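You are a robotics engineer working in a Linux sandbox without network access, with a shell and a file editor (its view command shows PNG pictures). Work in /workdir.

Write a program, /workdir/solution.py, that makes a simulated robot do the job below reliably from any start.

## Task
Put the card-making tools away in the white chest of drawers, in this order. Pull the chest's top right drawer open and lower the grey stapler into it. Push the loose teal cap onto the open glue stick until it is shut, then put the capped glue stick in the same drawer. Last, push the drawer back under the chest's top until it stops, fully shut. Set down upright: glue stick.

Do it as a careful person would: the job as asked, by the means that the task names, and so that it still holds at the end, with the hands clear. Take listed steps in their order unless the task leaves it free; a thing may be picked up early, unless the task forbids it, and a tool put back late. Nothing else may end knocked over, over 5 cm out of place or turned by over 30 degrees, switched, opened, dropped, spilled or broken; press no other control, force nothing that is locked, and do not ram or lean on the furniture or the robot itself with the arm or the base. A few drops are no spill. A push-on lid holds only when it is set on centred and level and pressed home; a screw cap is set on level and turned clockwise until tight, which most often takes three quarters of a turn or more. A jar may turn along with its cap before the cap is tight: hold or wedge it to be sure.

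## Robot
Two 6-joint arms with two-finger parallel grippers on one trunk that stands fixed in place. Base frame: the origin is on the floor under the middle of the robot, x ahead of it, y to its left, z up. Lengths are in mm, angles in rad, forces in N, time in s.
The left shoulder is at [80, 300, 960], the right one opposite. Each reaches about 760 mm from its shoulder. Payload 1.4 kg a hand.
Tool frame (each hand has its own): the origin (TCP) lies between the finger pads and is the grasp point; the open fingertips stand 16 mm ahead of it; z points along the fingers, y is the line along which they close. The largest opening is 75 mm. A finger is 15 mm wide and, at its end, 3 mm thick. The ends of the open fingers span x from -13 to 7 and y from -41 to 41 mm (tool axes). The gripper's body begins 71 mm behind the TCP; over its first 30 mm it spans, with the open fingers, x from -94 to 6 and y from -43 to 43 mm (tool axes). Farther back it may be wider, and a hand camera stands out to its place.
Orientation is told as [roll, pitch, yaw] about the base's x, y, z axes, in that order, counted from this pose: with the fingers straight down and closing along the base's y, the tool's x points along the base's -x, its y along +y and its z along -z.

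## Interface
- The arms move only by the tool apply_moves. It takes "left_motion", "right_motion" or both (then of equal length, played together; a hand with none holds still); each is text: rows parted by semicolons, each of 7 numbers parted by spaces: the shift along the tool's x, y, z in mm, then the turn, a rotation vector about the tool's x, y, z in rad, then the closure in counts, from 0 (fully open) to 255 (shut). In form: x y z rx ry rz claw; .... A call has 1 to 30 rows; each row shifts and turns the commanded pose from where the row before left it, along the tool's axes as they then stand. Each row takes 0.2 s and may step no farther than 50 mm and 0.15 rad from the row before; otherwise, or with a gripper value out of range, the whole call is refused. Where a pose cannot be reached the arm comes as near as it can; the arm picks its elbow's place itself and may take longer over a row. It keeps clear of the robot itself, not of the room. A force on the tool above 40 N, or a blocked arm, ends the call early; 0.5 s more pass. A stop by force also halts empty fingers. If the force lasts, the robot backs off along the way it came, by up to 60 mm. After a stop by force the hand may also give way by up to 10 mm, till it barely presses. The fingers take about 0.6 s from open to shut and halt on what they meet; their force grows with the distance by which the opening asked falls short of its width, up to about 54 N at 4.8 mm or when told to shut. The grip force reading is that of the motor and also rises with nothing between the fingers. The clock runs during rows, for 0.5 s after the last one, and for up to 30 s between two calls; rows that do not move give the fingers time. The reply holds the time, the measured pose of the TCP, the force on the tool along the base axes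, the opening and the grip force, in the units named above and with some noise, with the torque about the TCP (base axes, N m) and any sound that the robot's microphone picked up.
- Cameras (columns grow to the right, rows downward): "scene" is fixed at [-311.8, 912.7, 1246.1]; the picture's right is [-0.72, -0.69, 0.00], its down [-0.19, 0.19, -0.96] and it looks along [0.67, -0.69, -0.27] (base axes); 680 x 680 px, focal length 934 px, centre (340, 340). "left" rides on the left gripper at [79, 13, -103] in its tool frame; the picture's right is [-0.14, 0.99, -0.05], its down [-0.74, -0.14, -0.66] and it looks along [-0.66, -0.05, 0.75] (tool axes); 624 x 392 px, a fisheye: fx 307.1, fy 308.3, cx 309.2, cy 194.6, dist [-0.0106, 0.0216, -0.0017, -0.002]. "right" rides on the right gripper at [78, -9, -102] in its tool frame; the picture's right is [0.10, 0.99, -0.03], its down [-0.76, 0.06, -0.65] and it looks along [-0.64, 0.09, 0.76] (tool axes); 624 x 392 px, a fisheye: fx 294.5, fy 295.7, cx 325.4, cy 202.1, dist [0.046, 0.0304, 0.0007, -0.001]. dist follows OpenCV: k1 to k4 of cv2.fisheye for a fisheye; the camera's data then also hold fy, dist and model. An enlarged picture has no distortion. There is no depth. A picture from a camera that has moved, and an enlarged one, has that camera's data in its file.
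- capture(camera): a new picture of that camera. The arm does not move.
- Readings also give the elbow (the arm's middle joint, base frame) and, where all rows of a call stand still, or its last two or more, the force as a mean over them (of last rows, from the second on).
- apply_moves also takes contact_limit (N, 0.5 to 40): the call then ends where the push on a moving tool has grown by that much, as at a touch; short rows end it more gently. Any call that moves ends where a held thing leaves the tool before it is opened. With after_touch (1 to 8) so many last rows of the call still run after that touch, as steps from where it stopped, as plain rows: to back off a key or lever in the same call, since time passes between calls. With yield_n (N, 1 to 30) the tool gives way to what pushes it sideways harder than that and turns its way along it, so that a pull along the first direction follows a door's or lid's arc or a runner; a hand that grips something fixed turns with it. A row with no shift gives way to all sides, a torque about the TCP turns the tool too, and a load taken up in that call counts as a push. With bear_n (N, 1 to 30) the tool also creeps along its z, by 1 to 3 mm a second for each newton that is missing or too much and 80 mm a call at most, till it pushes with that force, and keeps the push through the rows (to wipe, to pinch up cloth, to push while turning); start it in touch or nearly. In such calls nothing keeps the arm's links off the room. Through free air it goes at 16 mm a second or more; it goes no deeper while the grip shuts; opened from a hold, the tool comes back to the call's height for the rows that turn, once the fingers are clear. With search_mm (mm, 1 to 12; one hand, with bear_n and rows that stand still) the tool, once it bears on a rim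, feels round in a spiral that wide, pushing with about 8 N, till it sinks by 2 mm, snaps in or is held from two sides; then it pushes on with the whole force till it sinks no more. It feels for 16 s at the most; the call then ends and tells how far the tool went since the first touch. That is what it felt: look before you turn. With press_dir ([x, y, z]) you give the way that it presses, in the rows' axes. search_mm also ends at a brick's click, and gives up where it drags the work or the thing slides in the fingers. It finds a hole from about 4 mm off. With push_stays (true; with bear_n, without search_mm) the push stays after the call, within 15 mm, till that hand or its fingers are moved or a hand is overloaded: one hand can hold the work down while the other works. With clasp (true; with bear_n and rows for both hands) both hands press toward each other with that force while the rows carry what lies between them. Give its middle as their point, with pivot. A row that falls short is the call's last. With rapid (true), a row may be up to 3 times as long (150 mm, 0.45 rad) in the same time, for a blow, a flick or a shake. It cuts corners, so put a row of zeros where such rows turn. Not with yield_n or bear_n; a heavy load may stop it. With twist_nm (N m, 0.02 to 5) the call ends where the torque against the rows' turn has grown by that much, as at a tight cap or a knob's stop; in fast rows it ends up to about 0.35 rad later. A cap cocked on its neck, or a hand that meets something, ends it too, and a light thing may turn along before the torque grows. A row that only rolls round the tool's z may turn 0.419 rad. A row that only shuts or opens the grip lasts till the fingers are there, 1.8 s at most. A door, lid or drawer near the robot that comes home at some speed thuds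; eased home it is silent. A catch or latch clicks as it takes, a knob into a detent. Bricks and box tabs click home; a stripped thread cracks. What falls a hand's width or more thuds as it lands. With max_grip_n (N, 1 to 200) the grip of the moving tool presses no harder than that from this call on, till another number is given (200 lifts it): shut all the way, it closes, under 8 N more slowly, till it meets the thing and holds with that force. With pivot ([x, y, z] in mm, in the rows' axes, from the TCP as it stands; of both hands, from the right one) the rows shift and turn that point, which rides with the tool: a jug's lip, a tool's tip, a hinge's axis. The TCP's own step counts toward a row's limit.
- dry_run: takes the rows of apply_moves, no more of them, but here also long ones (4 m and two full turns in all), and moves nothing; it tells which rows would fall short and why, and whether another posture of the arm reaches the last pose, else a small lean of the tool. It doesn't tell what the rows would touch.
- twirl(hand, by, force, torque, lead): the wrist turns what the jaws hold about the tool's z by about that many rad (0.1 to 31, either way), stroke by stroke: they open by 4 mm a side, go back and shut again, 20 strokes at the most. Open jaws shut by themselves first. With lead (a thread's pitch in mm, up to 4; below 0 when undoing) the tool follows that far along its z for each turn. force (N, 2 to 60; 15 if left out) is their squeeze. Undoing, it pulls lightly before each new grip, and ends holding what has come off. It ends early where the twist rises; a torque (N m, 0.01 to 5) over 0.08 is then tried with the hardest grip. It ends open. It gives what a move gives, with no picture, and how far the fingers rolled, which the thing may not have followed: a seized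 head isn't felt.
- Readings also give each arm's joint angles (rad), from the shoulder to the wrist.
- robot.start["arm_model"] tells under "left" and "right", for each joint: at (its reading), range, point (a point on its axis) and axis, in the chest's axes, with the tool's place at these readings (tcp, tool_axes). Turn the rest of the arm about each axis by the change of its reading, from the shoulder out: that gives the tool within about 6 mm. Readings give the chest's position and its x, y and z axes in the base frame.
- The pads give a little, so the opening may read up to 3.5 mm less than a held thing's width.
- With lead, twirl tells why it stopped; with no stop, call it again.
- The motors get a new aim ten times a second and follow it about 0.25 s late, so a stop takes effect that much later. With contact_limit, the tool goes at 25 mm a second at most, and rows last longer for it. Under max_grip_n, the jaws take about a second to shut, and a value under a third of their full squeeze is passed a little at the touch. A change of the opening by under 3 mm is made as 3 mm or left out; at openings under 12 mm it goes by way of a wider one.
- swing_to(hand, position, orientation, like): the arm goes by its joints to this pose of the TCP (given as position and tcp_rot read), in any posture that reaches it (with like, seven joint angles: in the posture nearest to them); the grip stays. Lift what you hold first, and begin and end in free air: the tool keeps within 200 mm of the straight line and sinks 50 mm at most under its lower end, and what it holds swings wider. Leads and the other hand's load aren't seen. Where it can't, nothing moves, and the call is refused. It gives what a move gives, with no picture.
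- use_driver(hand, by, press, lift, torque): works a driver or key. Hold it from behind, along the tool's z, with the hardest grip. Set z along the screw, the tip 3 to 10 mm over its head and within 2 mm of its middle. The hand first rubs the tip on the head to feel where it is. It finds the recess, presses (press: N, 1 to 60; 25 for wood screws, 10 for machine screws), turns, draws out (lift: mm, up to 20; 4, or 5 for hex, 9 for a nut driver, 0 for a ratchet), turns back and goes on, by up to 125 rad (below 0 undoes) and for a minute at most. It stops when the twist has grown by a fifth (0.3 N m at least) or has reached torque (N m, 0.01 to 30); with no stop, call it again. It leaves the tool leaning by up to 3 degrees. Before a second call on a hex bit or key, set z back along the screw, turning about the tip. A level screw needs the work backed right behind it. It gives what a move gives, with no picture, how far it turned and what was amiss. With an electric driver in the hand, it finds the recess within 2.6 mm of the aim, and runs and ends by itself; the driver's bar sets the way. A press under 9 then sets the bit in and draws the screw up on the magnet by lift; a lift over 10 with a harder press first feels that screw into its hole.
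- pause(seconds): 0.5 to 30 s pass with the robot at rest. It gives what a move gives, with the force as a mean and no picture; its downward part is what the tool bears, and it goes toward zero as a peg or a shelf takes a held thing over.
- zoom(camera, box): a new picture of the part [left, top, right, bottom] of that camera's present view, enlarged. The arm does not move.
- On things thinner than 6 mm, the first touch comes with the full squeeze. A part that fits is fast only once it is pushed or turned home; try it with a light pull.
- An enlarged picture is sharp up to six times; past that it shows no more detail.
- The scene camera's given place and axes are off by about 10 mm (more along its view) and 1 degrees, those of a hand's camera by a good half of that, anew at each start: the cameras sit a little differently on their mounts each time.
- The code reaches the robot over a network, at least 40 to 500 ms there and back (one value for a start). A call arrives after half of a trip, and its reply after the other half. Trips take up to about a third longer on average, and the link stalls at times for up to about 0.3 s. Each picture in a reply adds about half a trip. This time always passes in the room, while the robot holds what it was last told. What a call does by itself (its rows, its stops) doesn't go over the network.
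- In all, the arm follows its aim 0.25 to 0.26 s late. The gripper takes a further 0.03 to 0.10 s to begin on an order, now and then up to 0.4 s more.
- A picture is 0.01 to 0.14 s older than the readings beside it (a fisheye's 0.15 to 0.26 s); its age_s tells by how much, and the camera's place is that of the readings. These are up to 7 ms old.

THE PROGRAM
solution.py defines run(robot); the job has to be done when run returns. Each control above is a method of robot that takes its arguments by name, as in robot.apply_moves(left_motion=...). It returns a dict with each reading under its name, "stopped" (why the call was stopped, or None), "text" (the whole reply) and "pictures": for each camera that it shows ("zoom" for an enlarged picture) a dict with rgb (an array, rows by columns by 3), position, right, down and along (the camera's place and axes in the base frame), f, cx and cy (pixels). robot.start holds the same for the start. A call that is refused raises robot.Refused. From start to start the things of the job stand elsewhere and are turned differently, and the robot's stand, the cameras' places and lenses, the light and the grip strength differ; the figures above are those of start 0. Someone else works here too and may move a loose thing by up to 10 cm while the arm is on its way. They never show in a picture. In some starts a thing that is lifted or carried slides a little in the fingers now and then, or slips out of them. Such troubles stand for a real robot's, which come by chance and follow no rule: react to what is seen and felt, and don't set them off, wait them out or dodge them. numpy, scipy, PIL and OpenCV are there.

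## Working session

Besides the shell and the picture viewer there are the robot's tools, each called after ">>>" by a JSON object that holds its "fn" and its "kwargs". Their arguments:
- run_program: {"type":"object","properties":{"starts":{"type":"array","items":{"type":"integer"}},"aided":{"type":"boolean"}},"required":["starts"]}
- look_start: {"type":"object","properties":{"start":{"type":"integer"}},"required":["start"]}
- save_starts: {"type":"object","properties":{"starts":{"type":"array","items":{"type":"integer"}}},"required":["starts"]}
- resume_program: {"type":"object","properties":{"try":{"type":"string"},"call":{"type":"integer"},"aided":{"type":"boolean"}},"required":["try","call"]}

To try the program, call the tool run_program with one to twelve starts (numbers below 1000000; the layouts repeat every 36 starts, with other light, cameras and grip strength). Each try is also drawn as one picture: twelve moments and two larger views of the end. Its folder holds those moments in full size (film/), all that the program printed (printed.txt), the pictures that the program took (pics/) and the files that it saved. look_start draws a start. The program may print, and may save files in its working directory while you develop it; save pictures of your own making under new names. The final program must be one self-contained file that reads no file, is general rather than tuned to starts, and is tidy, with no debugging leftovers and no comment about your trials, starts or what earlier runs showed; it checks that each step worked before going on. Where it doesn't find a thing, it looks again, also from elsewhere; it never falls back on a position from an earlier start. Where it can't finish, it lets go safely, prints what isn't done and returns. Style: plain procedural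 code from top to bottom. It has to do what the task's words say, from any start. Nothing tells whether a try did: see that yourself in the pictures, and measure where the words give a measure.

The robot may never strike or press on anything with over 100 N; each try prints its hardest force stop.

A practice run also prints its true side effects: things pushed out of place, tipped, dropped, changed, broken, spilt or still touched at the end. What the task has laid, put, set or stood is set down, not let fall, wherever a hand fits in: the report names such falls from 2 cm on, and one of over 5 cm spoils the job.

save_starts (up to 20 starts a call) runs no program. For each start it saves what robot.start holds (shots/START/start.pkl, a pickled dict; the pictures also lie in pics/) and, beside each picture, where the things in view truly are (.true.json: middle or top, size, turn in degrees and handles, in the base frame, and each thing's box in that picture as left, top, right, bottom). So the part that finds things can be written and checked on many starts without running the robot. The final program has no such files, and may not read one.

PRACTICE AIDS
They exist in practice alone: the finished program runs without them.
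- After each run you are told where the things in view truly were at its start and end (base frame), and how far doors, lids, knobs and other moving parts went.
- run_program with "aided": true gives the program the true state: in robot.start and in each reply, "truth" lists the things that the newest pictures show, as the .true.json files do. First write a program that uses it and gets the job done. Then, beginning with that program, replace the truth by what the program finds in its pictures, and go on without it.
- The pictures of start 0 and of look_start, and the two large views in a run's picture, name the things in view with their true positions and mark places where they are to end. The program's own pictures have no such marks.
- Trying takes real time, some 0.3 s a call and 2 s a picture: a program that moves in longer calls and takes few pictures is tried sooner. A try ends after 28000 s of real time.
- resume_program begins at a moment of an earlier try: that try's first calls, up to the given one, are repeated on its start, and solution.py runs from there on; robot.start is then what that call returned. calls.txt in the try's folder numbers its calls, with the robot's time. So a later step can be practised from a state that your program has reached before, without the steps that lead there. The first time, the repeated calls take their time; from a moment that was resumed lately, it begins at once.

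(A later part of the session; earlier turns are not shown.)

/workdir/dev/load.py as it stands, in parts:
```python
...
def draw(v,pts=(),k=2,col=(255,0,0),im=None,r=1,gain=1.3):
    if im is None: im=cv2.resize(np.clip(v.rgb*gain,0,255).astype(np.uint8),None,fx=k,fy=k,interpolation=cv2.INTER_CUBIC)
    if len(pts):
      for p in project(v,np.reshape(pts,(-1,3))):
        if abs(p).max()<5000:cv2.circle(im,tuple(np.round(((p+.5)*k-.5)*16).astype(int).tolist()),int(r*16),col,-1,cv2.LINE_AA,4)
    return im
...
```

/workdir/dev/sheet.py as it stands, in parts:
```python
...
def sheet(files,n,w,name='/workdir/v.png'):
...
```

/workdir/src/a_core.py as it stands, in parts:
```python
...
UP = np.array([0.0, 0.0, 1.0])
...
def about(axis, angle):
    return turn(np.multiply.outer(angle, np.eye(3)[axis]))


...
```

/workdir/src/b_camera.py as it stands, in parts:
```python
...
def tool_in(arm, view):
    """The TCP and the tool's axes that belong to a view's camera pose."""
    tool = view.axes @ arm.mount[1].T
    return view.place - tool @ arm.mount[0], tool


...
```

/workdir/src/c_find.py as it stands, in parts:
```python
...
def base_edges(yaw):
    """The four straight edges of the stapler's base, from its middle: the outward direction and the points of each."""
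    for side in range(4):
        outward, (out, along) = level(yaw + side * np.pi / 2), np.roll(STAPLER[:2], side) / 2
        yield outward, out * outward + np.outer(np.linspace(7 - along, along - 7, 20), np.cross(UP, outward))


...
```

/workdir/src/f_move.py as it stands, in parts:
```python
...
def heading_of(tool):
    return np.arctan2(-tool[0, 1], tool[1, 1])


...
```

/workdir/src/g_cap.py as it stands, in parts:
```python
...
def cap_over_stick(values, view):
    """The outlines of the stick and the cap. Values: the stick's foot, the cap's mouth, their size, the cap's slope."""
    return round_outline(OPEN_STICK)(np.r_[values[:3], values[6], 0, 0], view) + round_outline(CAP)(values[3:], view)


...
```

>>> {"fn": "run_program", "kwargs": {"starts": [41,100,101,102,103,104], "aided": true}}

```text
start 41: the program ran to its end; ended at 474 s after 260 calls; force stops 0; side effects: none; picture: runs/017_start41/film.png
truly, at the start (base frame, mm): top right craft chest drawer middle [325.0, -913.0, 720.0], slid to 0.0 (shut 0.0, open 333.0); stapler middle [542.0, -655.0, 859.0], turned 143.0 degrees; glue stick middle [641.0, -522.0, 886.0], turned 23.0 degrees; paper offcut middle [650.0, -276.0, 783.0], its own corners [[607.0, -232.0, 783.0], [671.0, -334.0, 783.0], [692.0, -320.0, 783.0], [629.0, -219.0, 783.0]], 100% lying open; glue stick cap middle [616.0, -566.0, 860.0], turned -140.0 degrees; tea bag pocket middle [717.0, -192.0, 783.0], its own corners [[669.0, -172.0, 783.0], [707.0, -243.0, 783.0], [765.0, -211.0, 783.0], [727.0, -141.0, 783.0]], 100% lying open; stapler arm middle [541.0, -655.0, 884.0], turned to -0.0 degrees (shut 0.0, open 9.0); card blank middle [773.0, -288.0, 783.0], its own corners [[789.0, -216.0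, 783.0], [700.0, -296.0, 783.0], [757.0, -359.0, 783.0], [846.0, -279.0, 783.0]], 100% lying open; dye pump middle [798.0, -459.0, 937.0], slid to -0.0 (shut 0.0, open 13.0); walnut dye bottle middle [810.0, -466.0, 844.0], turned -118.0 degrees; tea bag pocket middle [797.0, -123.0, 783.0], its own corners [[797.0, -71.0, 783.0], [746.0, -133.0, 783.0], [796.0, -175.0, 783.0], [848.0, -113.0, 783.0]], 100% lying open
truly, at the end (base frame, mm): top right craft chest drawer middle [325.0, -913.0, 720.0], slid to -0.0 (shut 0.0, open 333.0); stapler middle [277.0, -956.0, 706.0], turned 65.0 degrees; glue stick middle [330.0, -858.0, 733.0], turned -67.0 degrees
truly, parts that move: top right craft chest drawer slides from 0 (shut) to 333 (open) mm: 0 at the start, 0 to 209.9 on the way, -0 at the end; stapler arm turns from 0 (shut) to 9 (open) degrees: -0 at the start, -0 to -0 on the way, -0 at the end; dye pump slides from 0 (shut) to 13 (open) mm: -0 at the start, -0 to -0 on the way, -0 at the end; second right craft chest drawer slides from 0 (shut) to 333 (open) mm: 0 at the start, 0 to 0 on the way, 0 at the end; third right craft chest drawer slides from 0 (shut) to 333 (open) mm: 0 at the start, 0 to 0 on the way, 0 at the end; top left craft chest drawer slides from 0 (shut) to 333 (open) mm: 0 at the start, 0 to 0 on the way, 0 at the end; brick folder flap turns from 0 (shut) to 178 (open) degrees: -0 at the start, -0 to -0 on the way, -0 at the end; wave folder flap turns from 0 (shut) to 178 (open) degrees: -0 at the start, -0 to -0 on the way, -0 at the end

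start 100: the program ran to its end; ended at 558 s after 302 calls; force stops 1, the hardest at 40 N; side effects: none; picture: runs/017_start100/film.png
truly, at the start (base frame, mm): top right craft chest drawer middle [389.0, -893.0, 723.0], slid to 0.0 (shut 0.0, open 333.0); stapler middle [506.0, -665.0, 861.0], turned 42.0 degrees; glue stick middle [576.0, -688.0, 893.0], turned 164.0 degrees; stapler arm middle [507.0, -664.0, 886.0], turned to -0.0 degrees (shut 0.0, open 9.0); dish cloth middle [418.0, -924.0, 846.0], its own corners [[408.0, -702.0, 846.0], [204.0, -927.0, 847.0], [426.0, -1135.0, 846.0], [629.0, -911.0, 848.0]], 100% lying open
truly, at the end (base frame, mm): top right craft chest drawer middle [389.0, -893.0, 723.0], slid to -0.0 (shut 0.0, open 333.0); glue stick middle [284.0, -956.0, 736.0], turned 86.0 degrees
truly, parts that move: top right craft chest drawer slides from 0 (shut) to 333 (open) mm: 0 at the start, 0 to 215.8 on the way, -0 at the end; stapler arm turns from 0 (shut) to 9 (open) degrees: -0 at the start, -0 to 0.3 on the way, -0 at the end; second right craft chest drawer slides from 0 (shut) to 333 (open) mm: 0 at the start, 0 to 0 on the way, 0 at the end; third right craft chest drawer slides from 0 (shut) to 333 (open) mm: 0 at the start, 0 to 0 on the way, 0 at the end; top left craft chest drawer slides from 0 (shut) to 333 (open) mm: 0 at the start, 0 to 0 on the way, 0 at the end; brick folder flap turns from 0 (shut) to 178 (open) degrees: -0 at the start, -0 to -0 on the way, -0 at the end; wave folder flap turns from 0 (shut) to 178 (open) degrees: -0 at the start, -0 to -0 on the way, -0 at the end; hole punch lever turns from 0 (shut) to 16 (open) degrees: -0 at the start, -0 to -0 on the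 way, -0 at the end
MISHAP shut_drawer stopped in row 2 (right hand): the force on the tool passed its limit at 40 N (the reading

start 101: the program ran to its end; ended at 464 s after 237 calls; force stops 0; side effects: none; picture: runs/017_start101/film.png
truly, at the start (base frame, mm): top right craft chest drawer middle [496.0, 763.0, 720.0], slid to 0.0 (shut 0.0, open 333.0); stapler middle [229.0, 783.0, 859.0], turned -80.0 degrees; glue stick middle [103.0, 813.0, 891.0], turned 125.0 degrees; stapler arm middle [230.0, 781.0, 884.0], turned to -0.0 degrees (shut 0.0, open 9.0); glue stick cap middle [55.0, 724.0, 861.0], turned -27.0 degrees; top left craft chest drawer middle [141.0, 806.0, 720.0], slid to 0.0 (shut 0.0, open 333.0); hole punch lever middle [304.0, 958.0, 897.0], turned to -0.0 degrees (shut 0.0, open 16.0); dish cloth middle [503.0, 806.0, 843.0], its own corners [[334.0, 662.0, 844.0], [636.0, 639.0, 844.0], [665.0, 941.0, 843.0], [364.0, 964.0, 845.0]], 100% lying open; hole punch middle [305.0, 968.0, 861.0], turned -7.0 degrees; second left craft chest drawer middle [141.0, 806.0, 547.0], slid to 0.0 (shut 0.0, open 333.0); walnut dye bottle middle [-171.0, 767.0, 844.0], turned -25.0 degrees; dye pump middle [-177.0, 755.0, 937.0], slid to -0.0 (shut 0.0, open 13.0); paper offcut middle [-184.0, 544.0, 783.0], its own corners [[-185.0, 482.0, 783.0], [-159.0, 599.0, 783.0], [-183.0, 605.0, 783.0], [-210.0, 488.0, 783.0]], 100% lying open
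truly, at the end (base frame, mm): top right craft chest drawer middle [496.0, 763.0, 720.0], slid to 0.0 (shut 0.0, open 333.0); stapler middle [524.0, 753.0, 705.0], turned -164.0 degrees; glue stick middle [383.0, 773.0, 735.0], turned 36.0 degrees
truly, parts that move: top right craft chest drawer slides from 0 (shut) to 333 (open) mm: 0 at the start, 0 to 230.9 on the way, 0 at the end; stapler arm turns from 0 (shut) to 9 (open) degrees: -0 at the start, -0 to -0 on the way, -0 at the end; top left craft chest drawer slides from 0 (shut) to 333 (open) mm: 0 at the start, 0 to 0 on the way, 0 at the end; hole punch lever turns from 0 (shut) to 16 (open) degrees: -0 at the start, -0 to -0 on the way, -0 at the end; second left craft chest drawer slides from 0 (shut) to 333 (open) mm: 0 at the start, 0 to 0 on the way, 0 at the end; dye pump slides from 0 (shut) to 13 (open) mm: -0 at the start, -0 to -0 on the way, -0 at the end; second right craft chest drawer slides from 0 (shut) to 333 (open) mm: 0 at the start, 0 to 0 on the way, 0 at the end; third right craft chest drawer slides from 0 (shut) to 333 (open) mm: 0 at the start, 0 to 0 on the way, 0 at the end

start 102: the program ran to its end; ended at 401 s after 208 calls; force stops 0; side effects: none; picture: runs/017_start102/film.png
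truly, at the start (base frame, mm): top right craft chest drawer middle [698.0, 291.0, 716.0], slid to 0.0 (shut 0.0, open 333.0); stapler middle [433.0, 494.0, 854.0], turned -35.0 degrees; glue stick middle [521.0, 534.0, 885.0], turned -151.0 degrees; stapler arm middle [434.0, 493.0, 879.0], turned to -0.0 degrees (shut 0.0, open 9.0); glue stick cap middle [323.0, 570.0, 856.0], turned -38.0 degrees; top left craft chest drawer middle [462.0, 559.0, 716.0], slid to 0.0 (shut 0.0, open 333.0)
truly, at the end (base frame, mm): top right craft chest drawer middle [698.0, 291.0, 716.0], slid to -0.0 (shut 0.0, open 333.0); stapler middle [691.0, 278.0, 701.0], turned -21.0 degrees; glue stick middle [635.0, 369.0, 729.0], turned 146.0 degrees
truly, parts that move: top right craft chest drawer slides from 0 (shut) to 333 (open) mm: 0 at the start, 0 to 234.1 on the way, -0 at the end; stapler arm turns from 0 (shut) to 9 (open) degrees: -0 at the start, -0 to -0 on the way, -0 at the end; top left craft chest drawer slides from 0 (shut) to 333 (open) mm: 0 at the start, 0 to 0 on the way, 0 at the end; dye pump slides from 0 (shut) to 13 (open) mm: -0 at the start, -0 to -0 on the way, -0 at the end; hole punch lever turns from 0 (shut) to 16 (open) degrees: -0 at the start, -0 to -0 on the way, -0 at the end; second right craft chest drawer slides from 0 (shut) to 333 (open) mm: 0 at the start, 0 to 0 on the way, 0 at the end; third right craft chest drawer slides from 0 (shut) to 333 (open) mm: 0 at the start, 0 to 0 on the way, 0 at the end; second left craft chest drawer slides from 0 (shut) to 333 (open) mm: 0 at the start, 0 to 0 on the way, 0 at the end

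start 103: the program ran to its end; ended at 230 s after 129 calls; force stops 0; side effects: none; picture: runs/017_start103/film.png
truly, at the start (base frame, mm): top right craft chest drawer middle [458.0, 839.0, 720.0], slid to 0.0 (shut 0.0, open 333.0); stapler middle [156.0, 792.0, 858.0], turned 7.0 degrees; glue stick middle [52.0, 829.0, 887.0], turned -1.0 degrees; stapler arm middle [158.0, 792.0, 884.0], turned to -0.0 degrees (shut 0.0, open 9.0); glue stick cap middle [6.0, 798.0, 860.0], turned -15.0 degrees; top left craft chest drawer middle [103.0, 881.0, 720.0], slid to 0.0 (shut 0.0, open 333.0); dish cloth middle [465.0, 882.0, 843.0], its own corners [[297.0, 737.0, 844.0], [599.0, 715.0, 844.0], [627.0, 1018.0, 843.0], [325.0, 1040.0, 845.0]], 100% lying open; paper offcut middle [-221.0, 617.0, 783.0], its own corners [[-222.0, 556.0, 783.0], [-196.0, 673.0, 783.0], [-220.0, 679.0, 783.0], [-247.0, 562.0, 783.0]], 100% lying open; second left craft chest drawer middle [103.0, 881.0, 547.0], slid to 0.0 (shut 0.0, open 333.0); hole punch middle [267.0, 1043.0, 861.0], turned -7.0 degrees; dye pump middle [-195.0, 834.0, 937.0], slid to -0.0 (shut 0.0, open 13.0); walnut dye bottle middle [-200.0, 846.0, 843.0], turned 20.0 degrees
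truly, at the end (base frame, mm): top right craft chest drawer middle [431.0, 603.0, 720.0], slid to 237.6 (shut 0.0, open 333.0); stapler middle [156.0, 792.0, 858.0], turned 7.0 degrees; top right craft chest drawer inside top [437.0, 659.0, 686.0], turned -7.0 degrees; glue stick middle [52.0, 829.0, 887.0], turned -1.0 degrees; brick folder flap middle [427.0, 570.0, 689.0], turned to -0.0 degrees (shut 0.0, open 178.0); brick embossing folder middle [427.0, 570.0, 687.0], turned -7.0 degrees
truly, parts that move: top right craft chest drawer slides from 0 (shut) to 333 (open) mm: 0 at the start, 0 to 237.6 on the way, 237.6 at the end; stapler arm turns from 0 (shut) to 9 (open) degrees: -0 at the start, -0 to -0 on the way, -0 at the end; top left craft chest drawer slides from 0 (shut) to 333 (open) mm: 0 at the start, 0 to 0 on the way, 0 at the end; second left craft chest drawer slides from 0 (shut) to 333 (open) mm: 0 at the start, 0 to 0 on the way, 0 at the end; dye pump slides from 0 (shut) to 13 (open) mm: -0 at the start, -0 to -0 on the way, -0 at the end; second right craft chest drawer slides from 0 (shut) to 333 (open) mm: 0 at the start, 0 to 0 on the way, 0 at the end; third right craft chest drawer slides from 0 (shut) to 333 (open) mm: 0 at the start, 0 to 0 on the way, 0 at the end; hole punch lever turns from 0 (shut) to 16 (open) degrees: -0 at the start, -0 to -0 on the way, -0 at the end
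MISHAP open_drawer the drawer's handle is not to be seen
MISHAP open_drawer the drawer's handle is not to be seen
MISHAP open_drawer the drawer's handle is not to be seen
MISHAP open_drawer the drawer's handle is not to be seen
MISHAP open_drawer the drawer's handle is not to be seen
Not done: open the drawer, put the stapler in, cap the glue stick, put the glue stick in, shut the drawer (the drawer's handle is not to be seen).

start 104: the program ran to its end; ended at 401 s after 200 calls; force stops 0; side effects: none; picture: runs/017_start104/film.png
truly, at the start (base frame, mm): top right craft chest drawer middle [722.0, 278.0, 716.0], slid to 0.0 (shut 0.0, open 333.0); stapler middle [534.0, 397.0, 855.0], turned -158.0 degrees; glue stick middle [521.0, 578.0, 882.0], turned 21.0 degrees; stapler arm middle [532.0, 396.0, 880.0], turned to -0.0 degrees (shut 0.0, open 9.0); dish cloth middle [756.0, 303.0, 839.0], its own corners [[535.0, 318.0, 840.0], [735.0, 91.0, 840.0], [967.0, 287.0, 839.0], [767.0, 514.0, 841.0]], 100% lying open; glue stick cap middle [351.0, 560.0, 856.0], turned -89.0 degrees; top left craft chest drawer middle [498.0, 557.0, 716.0], slid to 0.0 (shut 0.0, open 333.0); hole punch lever middle [720.0, 551.0, 896.0], turned to -0.0 degrees (shut 0.0, open 16.0); hole punch middle [728.0, 557.0, 857.0], turned -51.0 degrees; second right craft chest drawer middle [722.0, 278.0, 543.0], slid to 0.0 (shut 0.0, open 333.0); second left craft chest drawer middle [498.0, 557.0, 543.0], slid to 0.0 (shut 0.0, open 333.0)
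truly, at the end (base frame, mm): top right craft chest drawer middle [722.0, 278.0, 716.0], slid to -0.0 (shut 0.0, open 333.0); stapler middle [703.0, 279.0, 701.0], turned 160.0 degrees; glue stick middle [661.0, 363.0, 726.0], turned -67.0 degrees; stapler arm middle [701.0, 279.0, 727.0], turned to -0.0 degrees (shut 0.0, open 9.0); brick folder flap middle [698.0, 257.0, 685.0], turned to -0.0 degrees (shut 0.0, open 178.0); brick embossing folder middle [698.0, 257.0, 683.0], turned -51.0 degrees; glue stick cap middle [661.0, 363.0, 760.0], turned 174.0 degrees; dish cloth middle [756.0, 303.0, 839.0], its own corners [[535.0, 318.0, 840.0], [735.0, 91.0, 840.0], [967.0, 287.0, 839.0], [767.0, 514.0, 841.0]], 100% lying open; second right craft chest drawer middle [722.0, 278.0, 543.0], slid to 0.0 (shut 0.0, open 333.0); wave folder flap middle [813.0, 351.0, 685.0], turned to -0.0 degrees (shut 0.0, open 178.0); wave embossing folder middle [813.0, 351.0, 683.0], turned -48.0 degrees; top left craft chest drawer middle [498.0, 557.0, 716.0], slid to 0.0 (shut 0.0, open 333.0); hole punch lever middle [720.0, 551.0, 896.0], turned to -0.0 degrees (shut 0.0, open 16.0); hole punch middle [728.0, 557.0, 857.0], turned -51.0 degrees
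truly, parts that move: top right craft chest drawer slides from 0 (shut) to 333 (open) mm: 0 at the start, 0 to 234.7 on the way, -0 at the end; stapler arm turns from 0 (shut) to 9 (open) degrees: -0 at the start, -0 to -0 on the way, -0 at the end; top left craft chest drawer slides from 0 (shut) to 333 (open) mm: 0 at the start, 0 to 0 on the way, 0 at the end; hole punch lever turns from 0 (shut) to 16 (open) degrees: -0 at the start, -0 to -0 on the way, -0 at the end; second right craft chest drawer slides from 0 (shut) to 333 (open) mm: 0 at the start, 0 to 0 on the way, 0 at the end; second left craft chest drawer slides from 0 (shut) to 333 (open) mm: 0 at the start, 0 to 0 on the way, 0 at the end; dye pump slides from 0 (shut) to 13 (open) mm: -0 at the start, -0 to -0 on the way, -0 at the end; third right craft chest drawer slides from 0 (shut) to 333 (open) mm: 0 at the start, 0 to 0 on the way, 0 at the end
The hand could not be drawn back (a place is out of reach).
```

```bash
cd /workdir; cat > dev/n.sh <<'E'
# usage: n.sh RUN 'regex' [starts...]
r=$1; p=$2; shift; shift
for d in $(if [ $# -eq 0 ]; then ls -d /workdir/runs/${r}_*; else for s in "$@"; do echo /workdir/runs/${r}_start$s; done; fi); do echo "== ${d##*start}"; grep -E "^($p)" $d/notes.txt | sed -E 's/ +/ /g; s/\[ /[/g; s/(line up.*true \[[^]]*\]).*/\1/; s/\. / /g; s/,//g' | cut -c1-${W:-150}; done
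E
W=62 sh dev/n.sh 017 'down|line up|lowered|wiggled|press stopped|IN DRAWER|bar|move|pull \['; sh dev/n.sh 017 'slide|shove' 100 | tail -22
```

```text
== 100
bar 0.5 0.99 0.46
bar 213.5 0.99 0.09
move stapler 0.7 1.75 2.85
down [2.08 6.51 -16.54] [191 -786 711 12] [576 -688 893 0]
IN DRAWER stapler True [10.41 -12.65 2 ]
move glue stick 0.9 0.54 1.83
down [0.56 -0.28 -9.14] [194 -786 708 0] [463 -644 894 7] [617
move cap 0.6 0.16 0.41
line up 0.58 [1.51 0.3 0 ] 22.39 true [6 -5.3 81 1 0 ]
line up 0.61 [-2.63 2.96 0 ] 6.71 true [3.2 -5.2 65 2 0 ]
line up 0.92 [4.67 -6.73 0 ] 6.26 true [6 -6.7 67 1 0 ]
line up 0.62 [-6.19 9.13 0 ] 9.62 true [-2.2 -0.6 69 1 0 ]
line up 0.59 [0.47 -3.46 0 ] 10.61 true [5.8 -9.6 70 1 0 ]
line up 0.63 [1.67 -0.36 0 ] 9.82 true [6.4 -10.3 68 1 0 ]
line up 0.91 [2.61 -9.21 0 ] 6.24 true [7.2 -9.7 66 1 1 ]
line up 0.66 [-0.45 11.52 0 ] 8.35 true [3.7 3.3 67 1 0 ]
lowered -0.07 [8 3 64 3 7.] [4.1 -3.9 5 ]
line up 0.6 [0.21 11.23 0 ] 25.14 true [3 2.6 84 1 0 ]
line up 0.96 [1.38 -4.87 0 ] 5 true [1.1 -5.7 65 1 0 ]
line up 0.64 [-7.44 6.14 0 ] 9.72 true [-3.6 -0.5 67 1 0 ]
line up 0.94 [6.32 -3.42 0 ] 7.63 true [6.1 -3.9 68 1 0 ]
line up 0.65 [-5.41 4.15 0 ] 8.34 true [-2.2 -2 67 1 0 ]
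line up 0.94 [4.16 -3.58 0 ] 10.51 true [4 -4.5 71 1 0 ]
line up 0.63 [-5.66 2.6 0 ] 5.45 true [-3.1 -4.1 64 1 0 ]
line up 0.97 [5.13 -3.61 0 ] 3.09 true [4.7 -3.8 64 1 0 ]
lowered -0.05 [9 -4.1 65 2 5 ] [5.9 -4.4 3.6]
line up 0.94 [2.31 -3.42 0 ] 29.49 true [5.4 -4.6 90 1 0 ]
line up 0.94 [-3.81 -3.64 0 ] 5.28 true [-0.3 -4.2 66 1 0 ]
line up 0.95 [0.11 2.09 0 ] 11.4 true [2.9 1.2 72 1 0 ]
line up 0.9 [-0.85 1.59 0 ] 3.9 true [2.9 1.2 65 1 0 ]
line up 0.93 [-0.94 -0.02 0 ] 10.25 true [2.1 -0.8 71 1 0 ]
lowered -0.04 [6.4 0.3 65 2 5 ] [4.2 -4.4 3.7]
line up 0.97 [4.25 0.01 0 ] 27.85 true [4.1 -1.7 89 1 0 ]
line up 0.93 [-3.34 -0.87 0 ] 6.21 true [-2.9 -1.2 67 1 0 ]
line up 0.94 [-1.24 -0.78 0 ] 11.09 true [-0.8 -2.1 72 1 0 ]
line up 0.97 [-0.48 -0.53 0 ] 9.59 true [-0.1 -1.4 70 1 0 ]
lowered 0.11 [0.7 -0.7 51 1 0 ] [1.8 -2.3 1.6]
wiggled 0.24 [-2.2 -0.6 39 1 2 ] [-4.7 4.3 -1.7]
pull [-0.22 -0.36 -0.2 ]
down [-0.46 5.02 -15.49] [194 -786 708 0] [129 -801 737 2] [12
IN DRAWER capped glue stick True [2.86 -8.98 8.75]
bar -2.5 1 0.19
== 101
bar 2.5 0.88 0.12
bar 235 0.53 0.1
bar 229 0.63 0.17
move stapler 0.4 0.04 0.58
down [3.55 1.62 -1.86] [496 523 706 0] [103 813 891 0]
IN DRAWER stapler False [0 0 0.]
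move glue stick 0.6 0.16 0.52
down [0.28 -2.45 -2.39] [496 523 705 0] [178 686 891 1] [55 72
move cap 0.3 0.01 0.02
line up 0.81 [-1.48 0.19 0 ] 24.05 true [-0.6 1.9 86 1 0 ]
line up 0.81 [-1.92 0.5 0 ] 9.74 true [-0.6 1.9 72 1 0 ]
line up 0.8 [-0.63 0.6 0 ] 7.47 true [0.7 1.2 69 1 0 ]
lowered 0.09 [0.7 1.2 54 1 0 ] [1.3 2.9 1.6]
wiggled 0.11 [0 0 52 3 0.] [0.3 4 7.5]
wiggled 0.26 [-0.3 1 39 2 1 ] [1 2.7 1.2]
pull [0.64 0.01 1.32]
down [2.32 -0.38 -0.49] [496 523 705 0] [354 543 735 2] [352 5
IN DRAWER capped glue stick False [0 0 0.]
bar -1.5 0.91 0.26
== 102
bar 0.5 0.94 0.08
bar 232 0.95 0.22
move stapler 0.2 0.02 0.26
down [-2.98 2.14 -9.46] [514 122 704 2] [521 534 885 0]
IN DRAWER stapler False [0 0 0.]
move glue stick 0.7 0.25 0.6
down [-0.91 -0.6 -3.27] [514 122 701 0] [433 441 885 1] [323 5
move cap 0.3 0.01 0.02
line up 0.83 [1.25 -1.45 0 ] 25.44 true [-0.4 -0.9 89 0 0 ]
line up 0.81 [0.72 -1.98 0 ] 10.75 true [-0.4 -0.9 74 0 0 ]
line up 0.82 [0.17 -1.76 0 ] 6.7 true [-0.4 -0.9 69 0 0 ]
line up 0.87 [0.21 0.75 0 ] 6.23 true [-0.6 1.3 69 0 0 ]
lowered 0.11 [-0.6 1.3 53 0 0 ] [-1.6 -0.7 -0.7]
wiggled 0.14 [-0.4 -0.9 51 2 1 ] [-4.1 -1 1.9]
wiggled 0.25 [0.7 1.9 40 0 3 ] [-4.6 -1.9 -0.5]
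pull [0.27 0.05 -0.84]
down [2.83 0.62 -3.39] [514 122 701 0] [458 214 729 1] [457 21
IN DRAWER capped glue stick False [0 0 0.]
bar -0.5 0.85 0.05
== 103
bar 1.5 0.9 0.11
bar 235.5 0.33 0.09
bar 236 0.44 0.23
bar 235.5 0.33 0.08
bar 236 0.51 0.19
bar 235.5 0.35 0.07
bar 236 0.53 0.18
bar 235.5 0.31 0.08
bar 235.5 0.53 0.24
bar 235.5 0.31 0.08
bar 236 0.49 0.22
== 104
bar 0.5 0.92 0.1
bar 230 0.9 0.16
move stapler 0.2 0.01 0.44
down [1.58 0.68 -7.7 ] [519 131 701 0] [521 578 882 0]
IN DRAWER stapler True [-47.12 15.12 2.38]
move glue stick 0.7 0.25 0.61
down [1.66 0.59 -3.52] [519 131 701 0] [435 472 882 1] [351 56
move cap 0.3 0.03 0.03
line up 0.74 [-0.96 -0.15 0 ] 25.92 true [-3.1 0.3 85 2 0 ]
line up 0.85 [0.68 0.04 0 ] 11.31 true [-1.8 0.8 71 2 0 ]
line up 0.81 [-1.61 0.12 0 ] 7.18 true [-3.1 0.3 66 1 0 ]
line up 0.81 [-0.04 0.14 0 ] 7.09 true [-1.8 0.8 66 1 0 ]
lowered 0.09 [-1.8 0.8 51 1 0 ] [0.5 -0.4 1.6]
wiggled 0.27 [-0.5 1.3 35 1 1 ] [-3.4 -0.4 -1.8]
pull [0.44 0.53 -1.88]
down [3.77 -1.48 -4.97] [519 131 701 0] [476 216 726 1] [476 2
IN DRAWER capped glue stick True [-2.88 -0.21 0.3 ]
bar -4.5 0.9 0.18
== 41
bar 0 0.97 0.31
bar 198.5 0.96 0.42
bar 209.5 0.97 0.45
move stapler 0.8 0.36 1.51
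down [0.29 5.85 -14.64] [146 -789 705 1] [641 -522 886 0]
IN DRAWER stapler True [2.61 -9.06 2.22]
move glue stick 0.8 0.48 1.94
move glue stick 0.8 0.48 1.94
down [-1.32 0.85 -7.83] [147 -789 706 0] [444 -666 887 8] [616
move cap 0.7 0.26 1.68
down [1.32 -0.53 -5.78] [147 -789 706 0] [449 -670 886 0] [540
move cap 0.5 0.1 0.23
line up 0.85 [0.2 1.09 0 ] 22.81 true [0.7 0.7 80 1 0 ]
line up 0.84 [-1.61 0.76 0 ] 4.64 true [-0.7 0.7 62 1 0 ]
line up 0.85 [-1.06 -0.31 0 ] 7.54 true [-0.7 -0.7 65 1 0 ]
line up 0.86 [0.5 -0.19 0 ] 10.66 true [1.4 -0 67 1 0 ]
lowered 0.11 [1.4 -0 47 1 0 ] [5.5 -5.3 2.9]
wiggled 0.19 [0 0 40 1 1.] [-4.8 4.3 -1.3]
pull [0.31 -0.01 -1.27]
down [1.37 1.06 -15.31] [147 -789 706 0] [199 -691 733 1] [198
IN DRAWER capped glue stick False [0 0 0.]
bar -3 0.99 0.47
slide 12.96 -5.42 [-3.64 7.78 -14.28] [-3.62 -31.84 11.1 ] 0 -0.0
slide 14.22 -5.64 [-3.44 7.78 -14.48] [-2.62 -31.29 10.7 ] 0 -0.0
slide 15.47 -5.86 [-3.22 7.78 -14.57] [-1.99 -31.51 9.5 ] 0 -0.0
slide 16.73 -6.01 [-3.08 7.85 -14.78] [-2.65 -33.7 10.1 ] 0 -0.0
shove [0 20 50.] -0 1 0.45 [0.75]
slide 0 3.77 [-3.57 -4.23 -7.01] [-2.02 -3.08 2.6 ] 0 0.0
slide 0 -3 [-5.88 1.23 -7.17] [-3.84 -11.69 6.2 ] 0 -0.0
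slide 0 -3.64 [-5.93 7.36 -5.83] [-1.35 -15.68 8.7 ] 0 -0.0
slide 1.17 -3.86 [-5.99 7.78 -5.89] [-2.92 -16.93 8.3 ] 0 -0.0
slide 2.43 -4.01 [-5.99 7.86 -5.99] [-2.98 -16.44 7.5 ] 0 -0.0
slide 3.7 -4.3 [-5.99 7.71 -6.17] [-2.02 -18.43 7.5 ] 0 -0.0
slide 4.94 -4.16 [-5.84 8.14 -6.16] [-2.46 -19.84 8.6 ] 0 -0.0
slide 6.27 -4.31 [-5.7 7.85 -6.37] [-3.05 -21.39 8.4 ] 0 -0.0
slide 7.54 -4.52 [-5.77 7.78 -6.66] [-3.71 -22.72 5.4 ] 0 -0.0
slide 8.8 -4.81 [-5.35 7.71 -6.37] [-2.95 -24.22 8.6 ] 0 -0.0
slide 10.04 -4.96 [-5.2 7.85 -6.45] [-3.39 -25.62 7 ] 0 -0.0
slide 11.31 -5.18 [-5.13 7.79 -6.66] [-1.27 -25.23 8.5 ] 0 -0.0
slide 12.56 -5.54 [-5.06 7.64 -6.66] [-2.12 -25.64 6.4 ] 0 -0.0
slide 13.79 -5.75 [-4.99 7.78 -6.66] [-2.72 -28.18 6.5 ] 0 -0.0
slide 15.05 -5.97 [-4.77 7.78 -6.86] [-3.46 -30.57 7.3 ] 0 -0.0
slide 16.31 -6.33 [-4.71 7.64 -7.15] [-1.33 -30.04 6.5 ] 0 -0.0
slide 16.89 -6.33 [-4.71 8 -7.15] [-3.04 -30.72 6.7 ] 0 -0.0
```

```bash
cd /workdir/dev && cat > t30.py <<'E'
from load import *
ims=[]
job=pickle.load(open(f'/workdir/runs/017_start100/log.pkl','rb'))
L=[l for l in job.log if len(l)==4 and len(l[1])==9]
for k in (0,1,2,3,7,16,19,23):
    v,s,val,T=L[k];im=draw(v,np.vstack([c[1] for c in cap_over_stick(val,v)]),k=1,gain=1.6,r=1.5);im=draw(v,np.vstack([c[1] for c in cap_over_stick(s,v)]),k=1,im=im,col=(255,255,0));ims.append(im[40:,140:480])
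sheet(ims,8,240)
E
python t30.py
```

```text
(no output)
```

View /workdir/v.png

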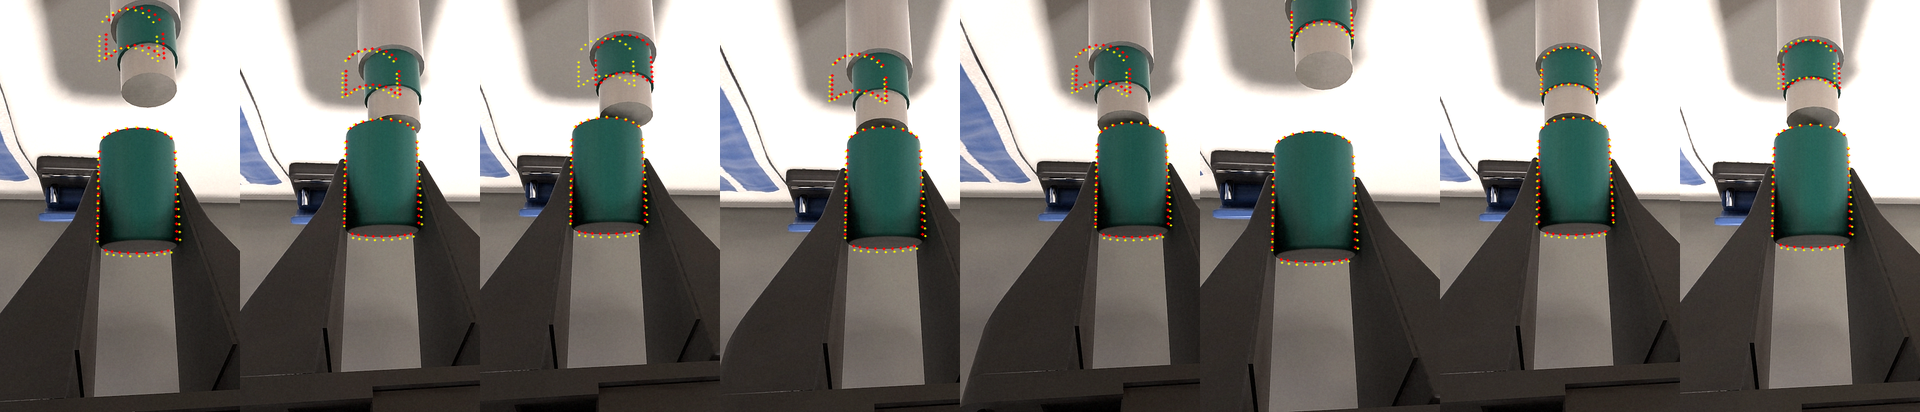

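```bash
cd /workdir && sh dev/n.sh 017 'calibrate|chest' ; sh dev/n.sh 017 'round 4|in place|in hand' 100 | cut -c1-70; cd dev; python - <<'E'
from load import *
job=pickle.load(open(f'/workdir/runs/017_start100/log.pkl','rb'))
L=[l for l in job.log if len(l)==4 and len(l[1])==9]
for v,s,val,T in L[::2]:
    p,R=tool_in(job.arm,v);T={t['name']:t for t in T};H=about(2,heading_of(R))
    print((np.array(T['glue stick cap']['centre'])-p)@H,p@H,T['glue stick']['centre'])
E
```

```text
== 100
calibrate 1215 1527 0.73 [0 0.51 -0.33 -1.01 1.59 0.13] [-0.14 -0.1 0.86 1.18 -1.45 -0.3 ] 1.81
chest 534.73 [395.17 -660.42 845 -2.36 732 ] [396.26 -665.35 842.9 -2.34 736.34] 0.95
== 101
calibrate 835 1030 0.8 [0 0.71 0.77 -1.12 2.91 1.52] [1.28 0.68 -0.77 1.6 1.2 0.36] 2.07
chest 556.36 [281.16 626.55 845 -0.1 732 ] [286.22 637.4 833.86 -0.12 745.31] 0.98
calibrate 1342 1607 0.63 [0 0.42 -0.04 -0.03 2.71 1.29] [1.31 0.6 -0.74 1.03 0.84 0.29] 2.06
chest 611.3 [287.12 625.92 845 -0.1 732 ] [286.34 633.43 841.59 -0.12 735.47] 0.98
== 102
calibrate 843 1059 0.77 [0 0.38 -0 -1.89 0.53 -1.75] [0.01 0.23 0.38 -0.94 0.04 -0.47] 1.57
chest 563.56 [469.06 321.05 830 -0.84 732 ] [461.21 327.89 835.58 -0.85 725.44] 0.99
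== 103
calibrate 1177 1396 0.63 [0 0.28 0.41 -1.42 0.64 -1.56] [0.32 0.65 -0.44 -0.16 0.55 -0.45] 1.6
chest 604.32 [251.84 698.39 845 -0.13 732 ] [260.86 707.21 837.62 -0.12 741.27] 1.
calibrate 1414 1705 0.67 [0 -0.13 0.13 -0.85 0.61 -1.7 ] [0.35 0.65 -0.43 -0.09 0.37 -0.63] 1.82
chest 531.94 [264.59 694.8 845 -0.1 732 ] [262.11 705.57 841.54 -0.12 739.57] 1.
== 104
calibrate 1051 1313 0.78 [0 0.46 -0.15 -2.19 2.19 2.66] [0.45 -0.04 -0.14 1.44 0.95 -0.33] 1.91
chest 556.65 [485.26 327.73 830 -0.89 732 ] [485.36 331.09 834.98 -0.9 720.83] 0.97
== 41
calibrate 1307 1633 0.72 [0 0.41 0.22 -1.22 0.65 0.9 ] [0.48 0.19 -0.16 -0.35 0.73 0.72] 1.92
chest 532.34 [357.41 -676.81 845 -2.46 732 ] [359.85 -685.28 838.45 -2.46 735.07] 0.94
== 100
in place [0.23 -0.27 0 ]
in place [1.86 1.75 0.12]
round 4 0.32 [579.69 -696.26 844.98 90.08 0 0 ] 0.98
round 4 0.31 [580.33 -694.83 844.56 90.62 0 0 ] 0.89
round 4 0.39 [583.54 -694.74 844.68 90.85 0 0 ] 0.93
in place [3.22 0.08 0.12]
round 4 0.38 [583.13 -694.94 844.93 92.67 0 0 ] 0.86
in place [-0.42 -0.2 0.25]
in hand 0.91 [4.42 -0.42 -7.46] 0.11 [194 -786 708 0] [459 -639 915 1]
in hand 0.8 [0.72 -0.09 -1.57] 0.01 [194 -786 708 0] [459 -640 915 6] 
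round 4 0.33 [471.79 -653.4 843.85 90.44 0 0 ] 0.88
round 4 0.34 [469.49 -661.66 842.35 91.99 0 -0 ] 0.96
in place [0.8 1.36 0.88]
in place [-1.83 0.27 1.18]
in hand 0.73 [0.22 -0.46 -0.69] 0.02 [194 -786 708 0] [467 -643 893 1]
in hand 0.65 [-0.22 -0.36 -0.2 ] 0.02 [194 -786 708 0] [467 -643 904 1
in hand 0.72 [0.05 0.18 0.36] 0 [194 -786 708 0] [123 -797 907 2] [123
[-3.57  1.61 -5.76] [ 786.8  -193.55  979.76] [468.0, -648.0, 893.0]
[-3.53  2.84 -5.65] [ 787.84 -191.33  965.65] [468.0, -648.0, 893.0]
[-3.42  2.1  -5.57] [ 787.93 -191.76  968.57] [468.0, -648.0, 893.0]
[-3.57  0.83 -5.18] [ 791.57 -185.37  964.18] [468.0, -649.0, 893.0]
[-4.06 -0.67 -4.96] [ 786.48 -173.97  981.96] [468.0, -648.0, 893.0]
[-4.42 -0.35 -5.84] [ 780.4  -176.85  965.84] [468.0, -648.0, 893.0]
[-4.   -0.11 -5.1 ] [ 781.25 -178.82  965.1 ] [468.0, -648.0, 893.0]
[-4.52 -0.64 -5.51] [ 780.8  -180.93  962.51] [468.0, -648.0, 893.0]
[-3.65  1.71 -5.14] [ 787.59 -187.24  988.14] [468.0, -648.0, 893.0]
[-4.59 -0.26 -5.1 ] [ 786.53 -177.55  970.1 ] [468.0, -648.0, 893.0]
[-4.4   2.06 -5.46] [ 785.85 -180.39  969.46] [468.0, -648.0, 893.0]
[-4.07  2.56 -5.61] [ 780.01 -183.56  965.61] [468.0, -648.0, 893.0]
[-3.68 -0.35 -5.8 ] [ 782.84 -179.07  968.8 ] [468.0, -648.0, 893.0]
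```

```bash
cd /workdir/dev && cat > t31.py <<'E'
from load import *
ims=[]
for n in (41,101,102,104):
    job=pickle.load(open(f'/workdir/runs/017_start{n}/log.pkl','rb'))
    for name,V,th in [l for l in job.log if len(l)==3]:
        for v in V:
            P=np.vstack([th.foot+e for o,e in base_edges(th.yaw)]) if th.bands is None else th.foot+np.outer(np.linspace(0,1.11,9)*th.size,UP)
            im=draw(v,P,k=1,gain=1.1);im[v.free==0]//=3;ims.append(im[:280,120:520])
sheet(ims,4,400)
E
python t31.py
```

```text
(no output)
```

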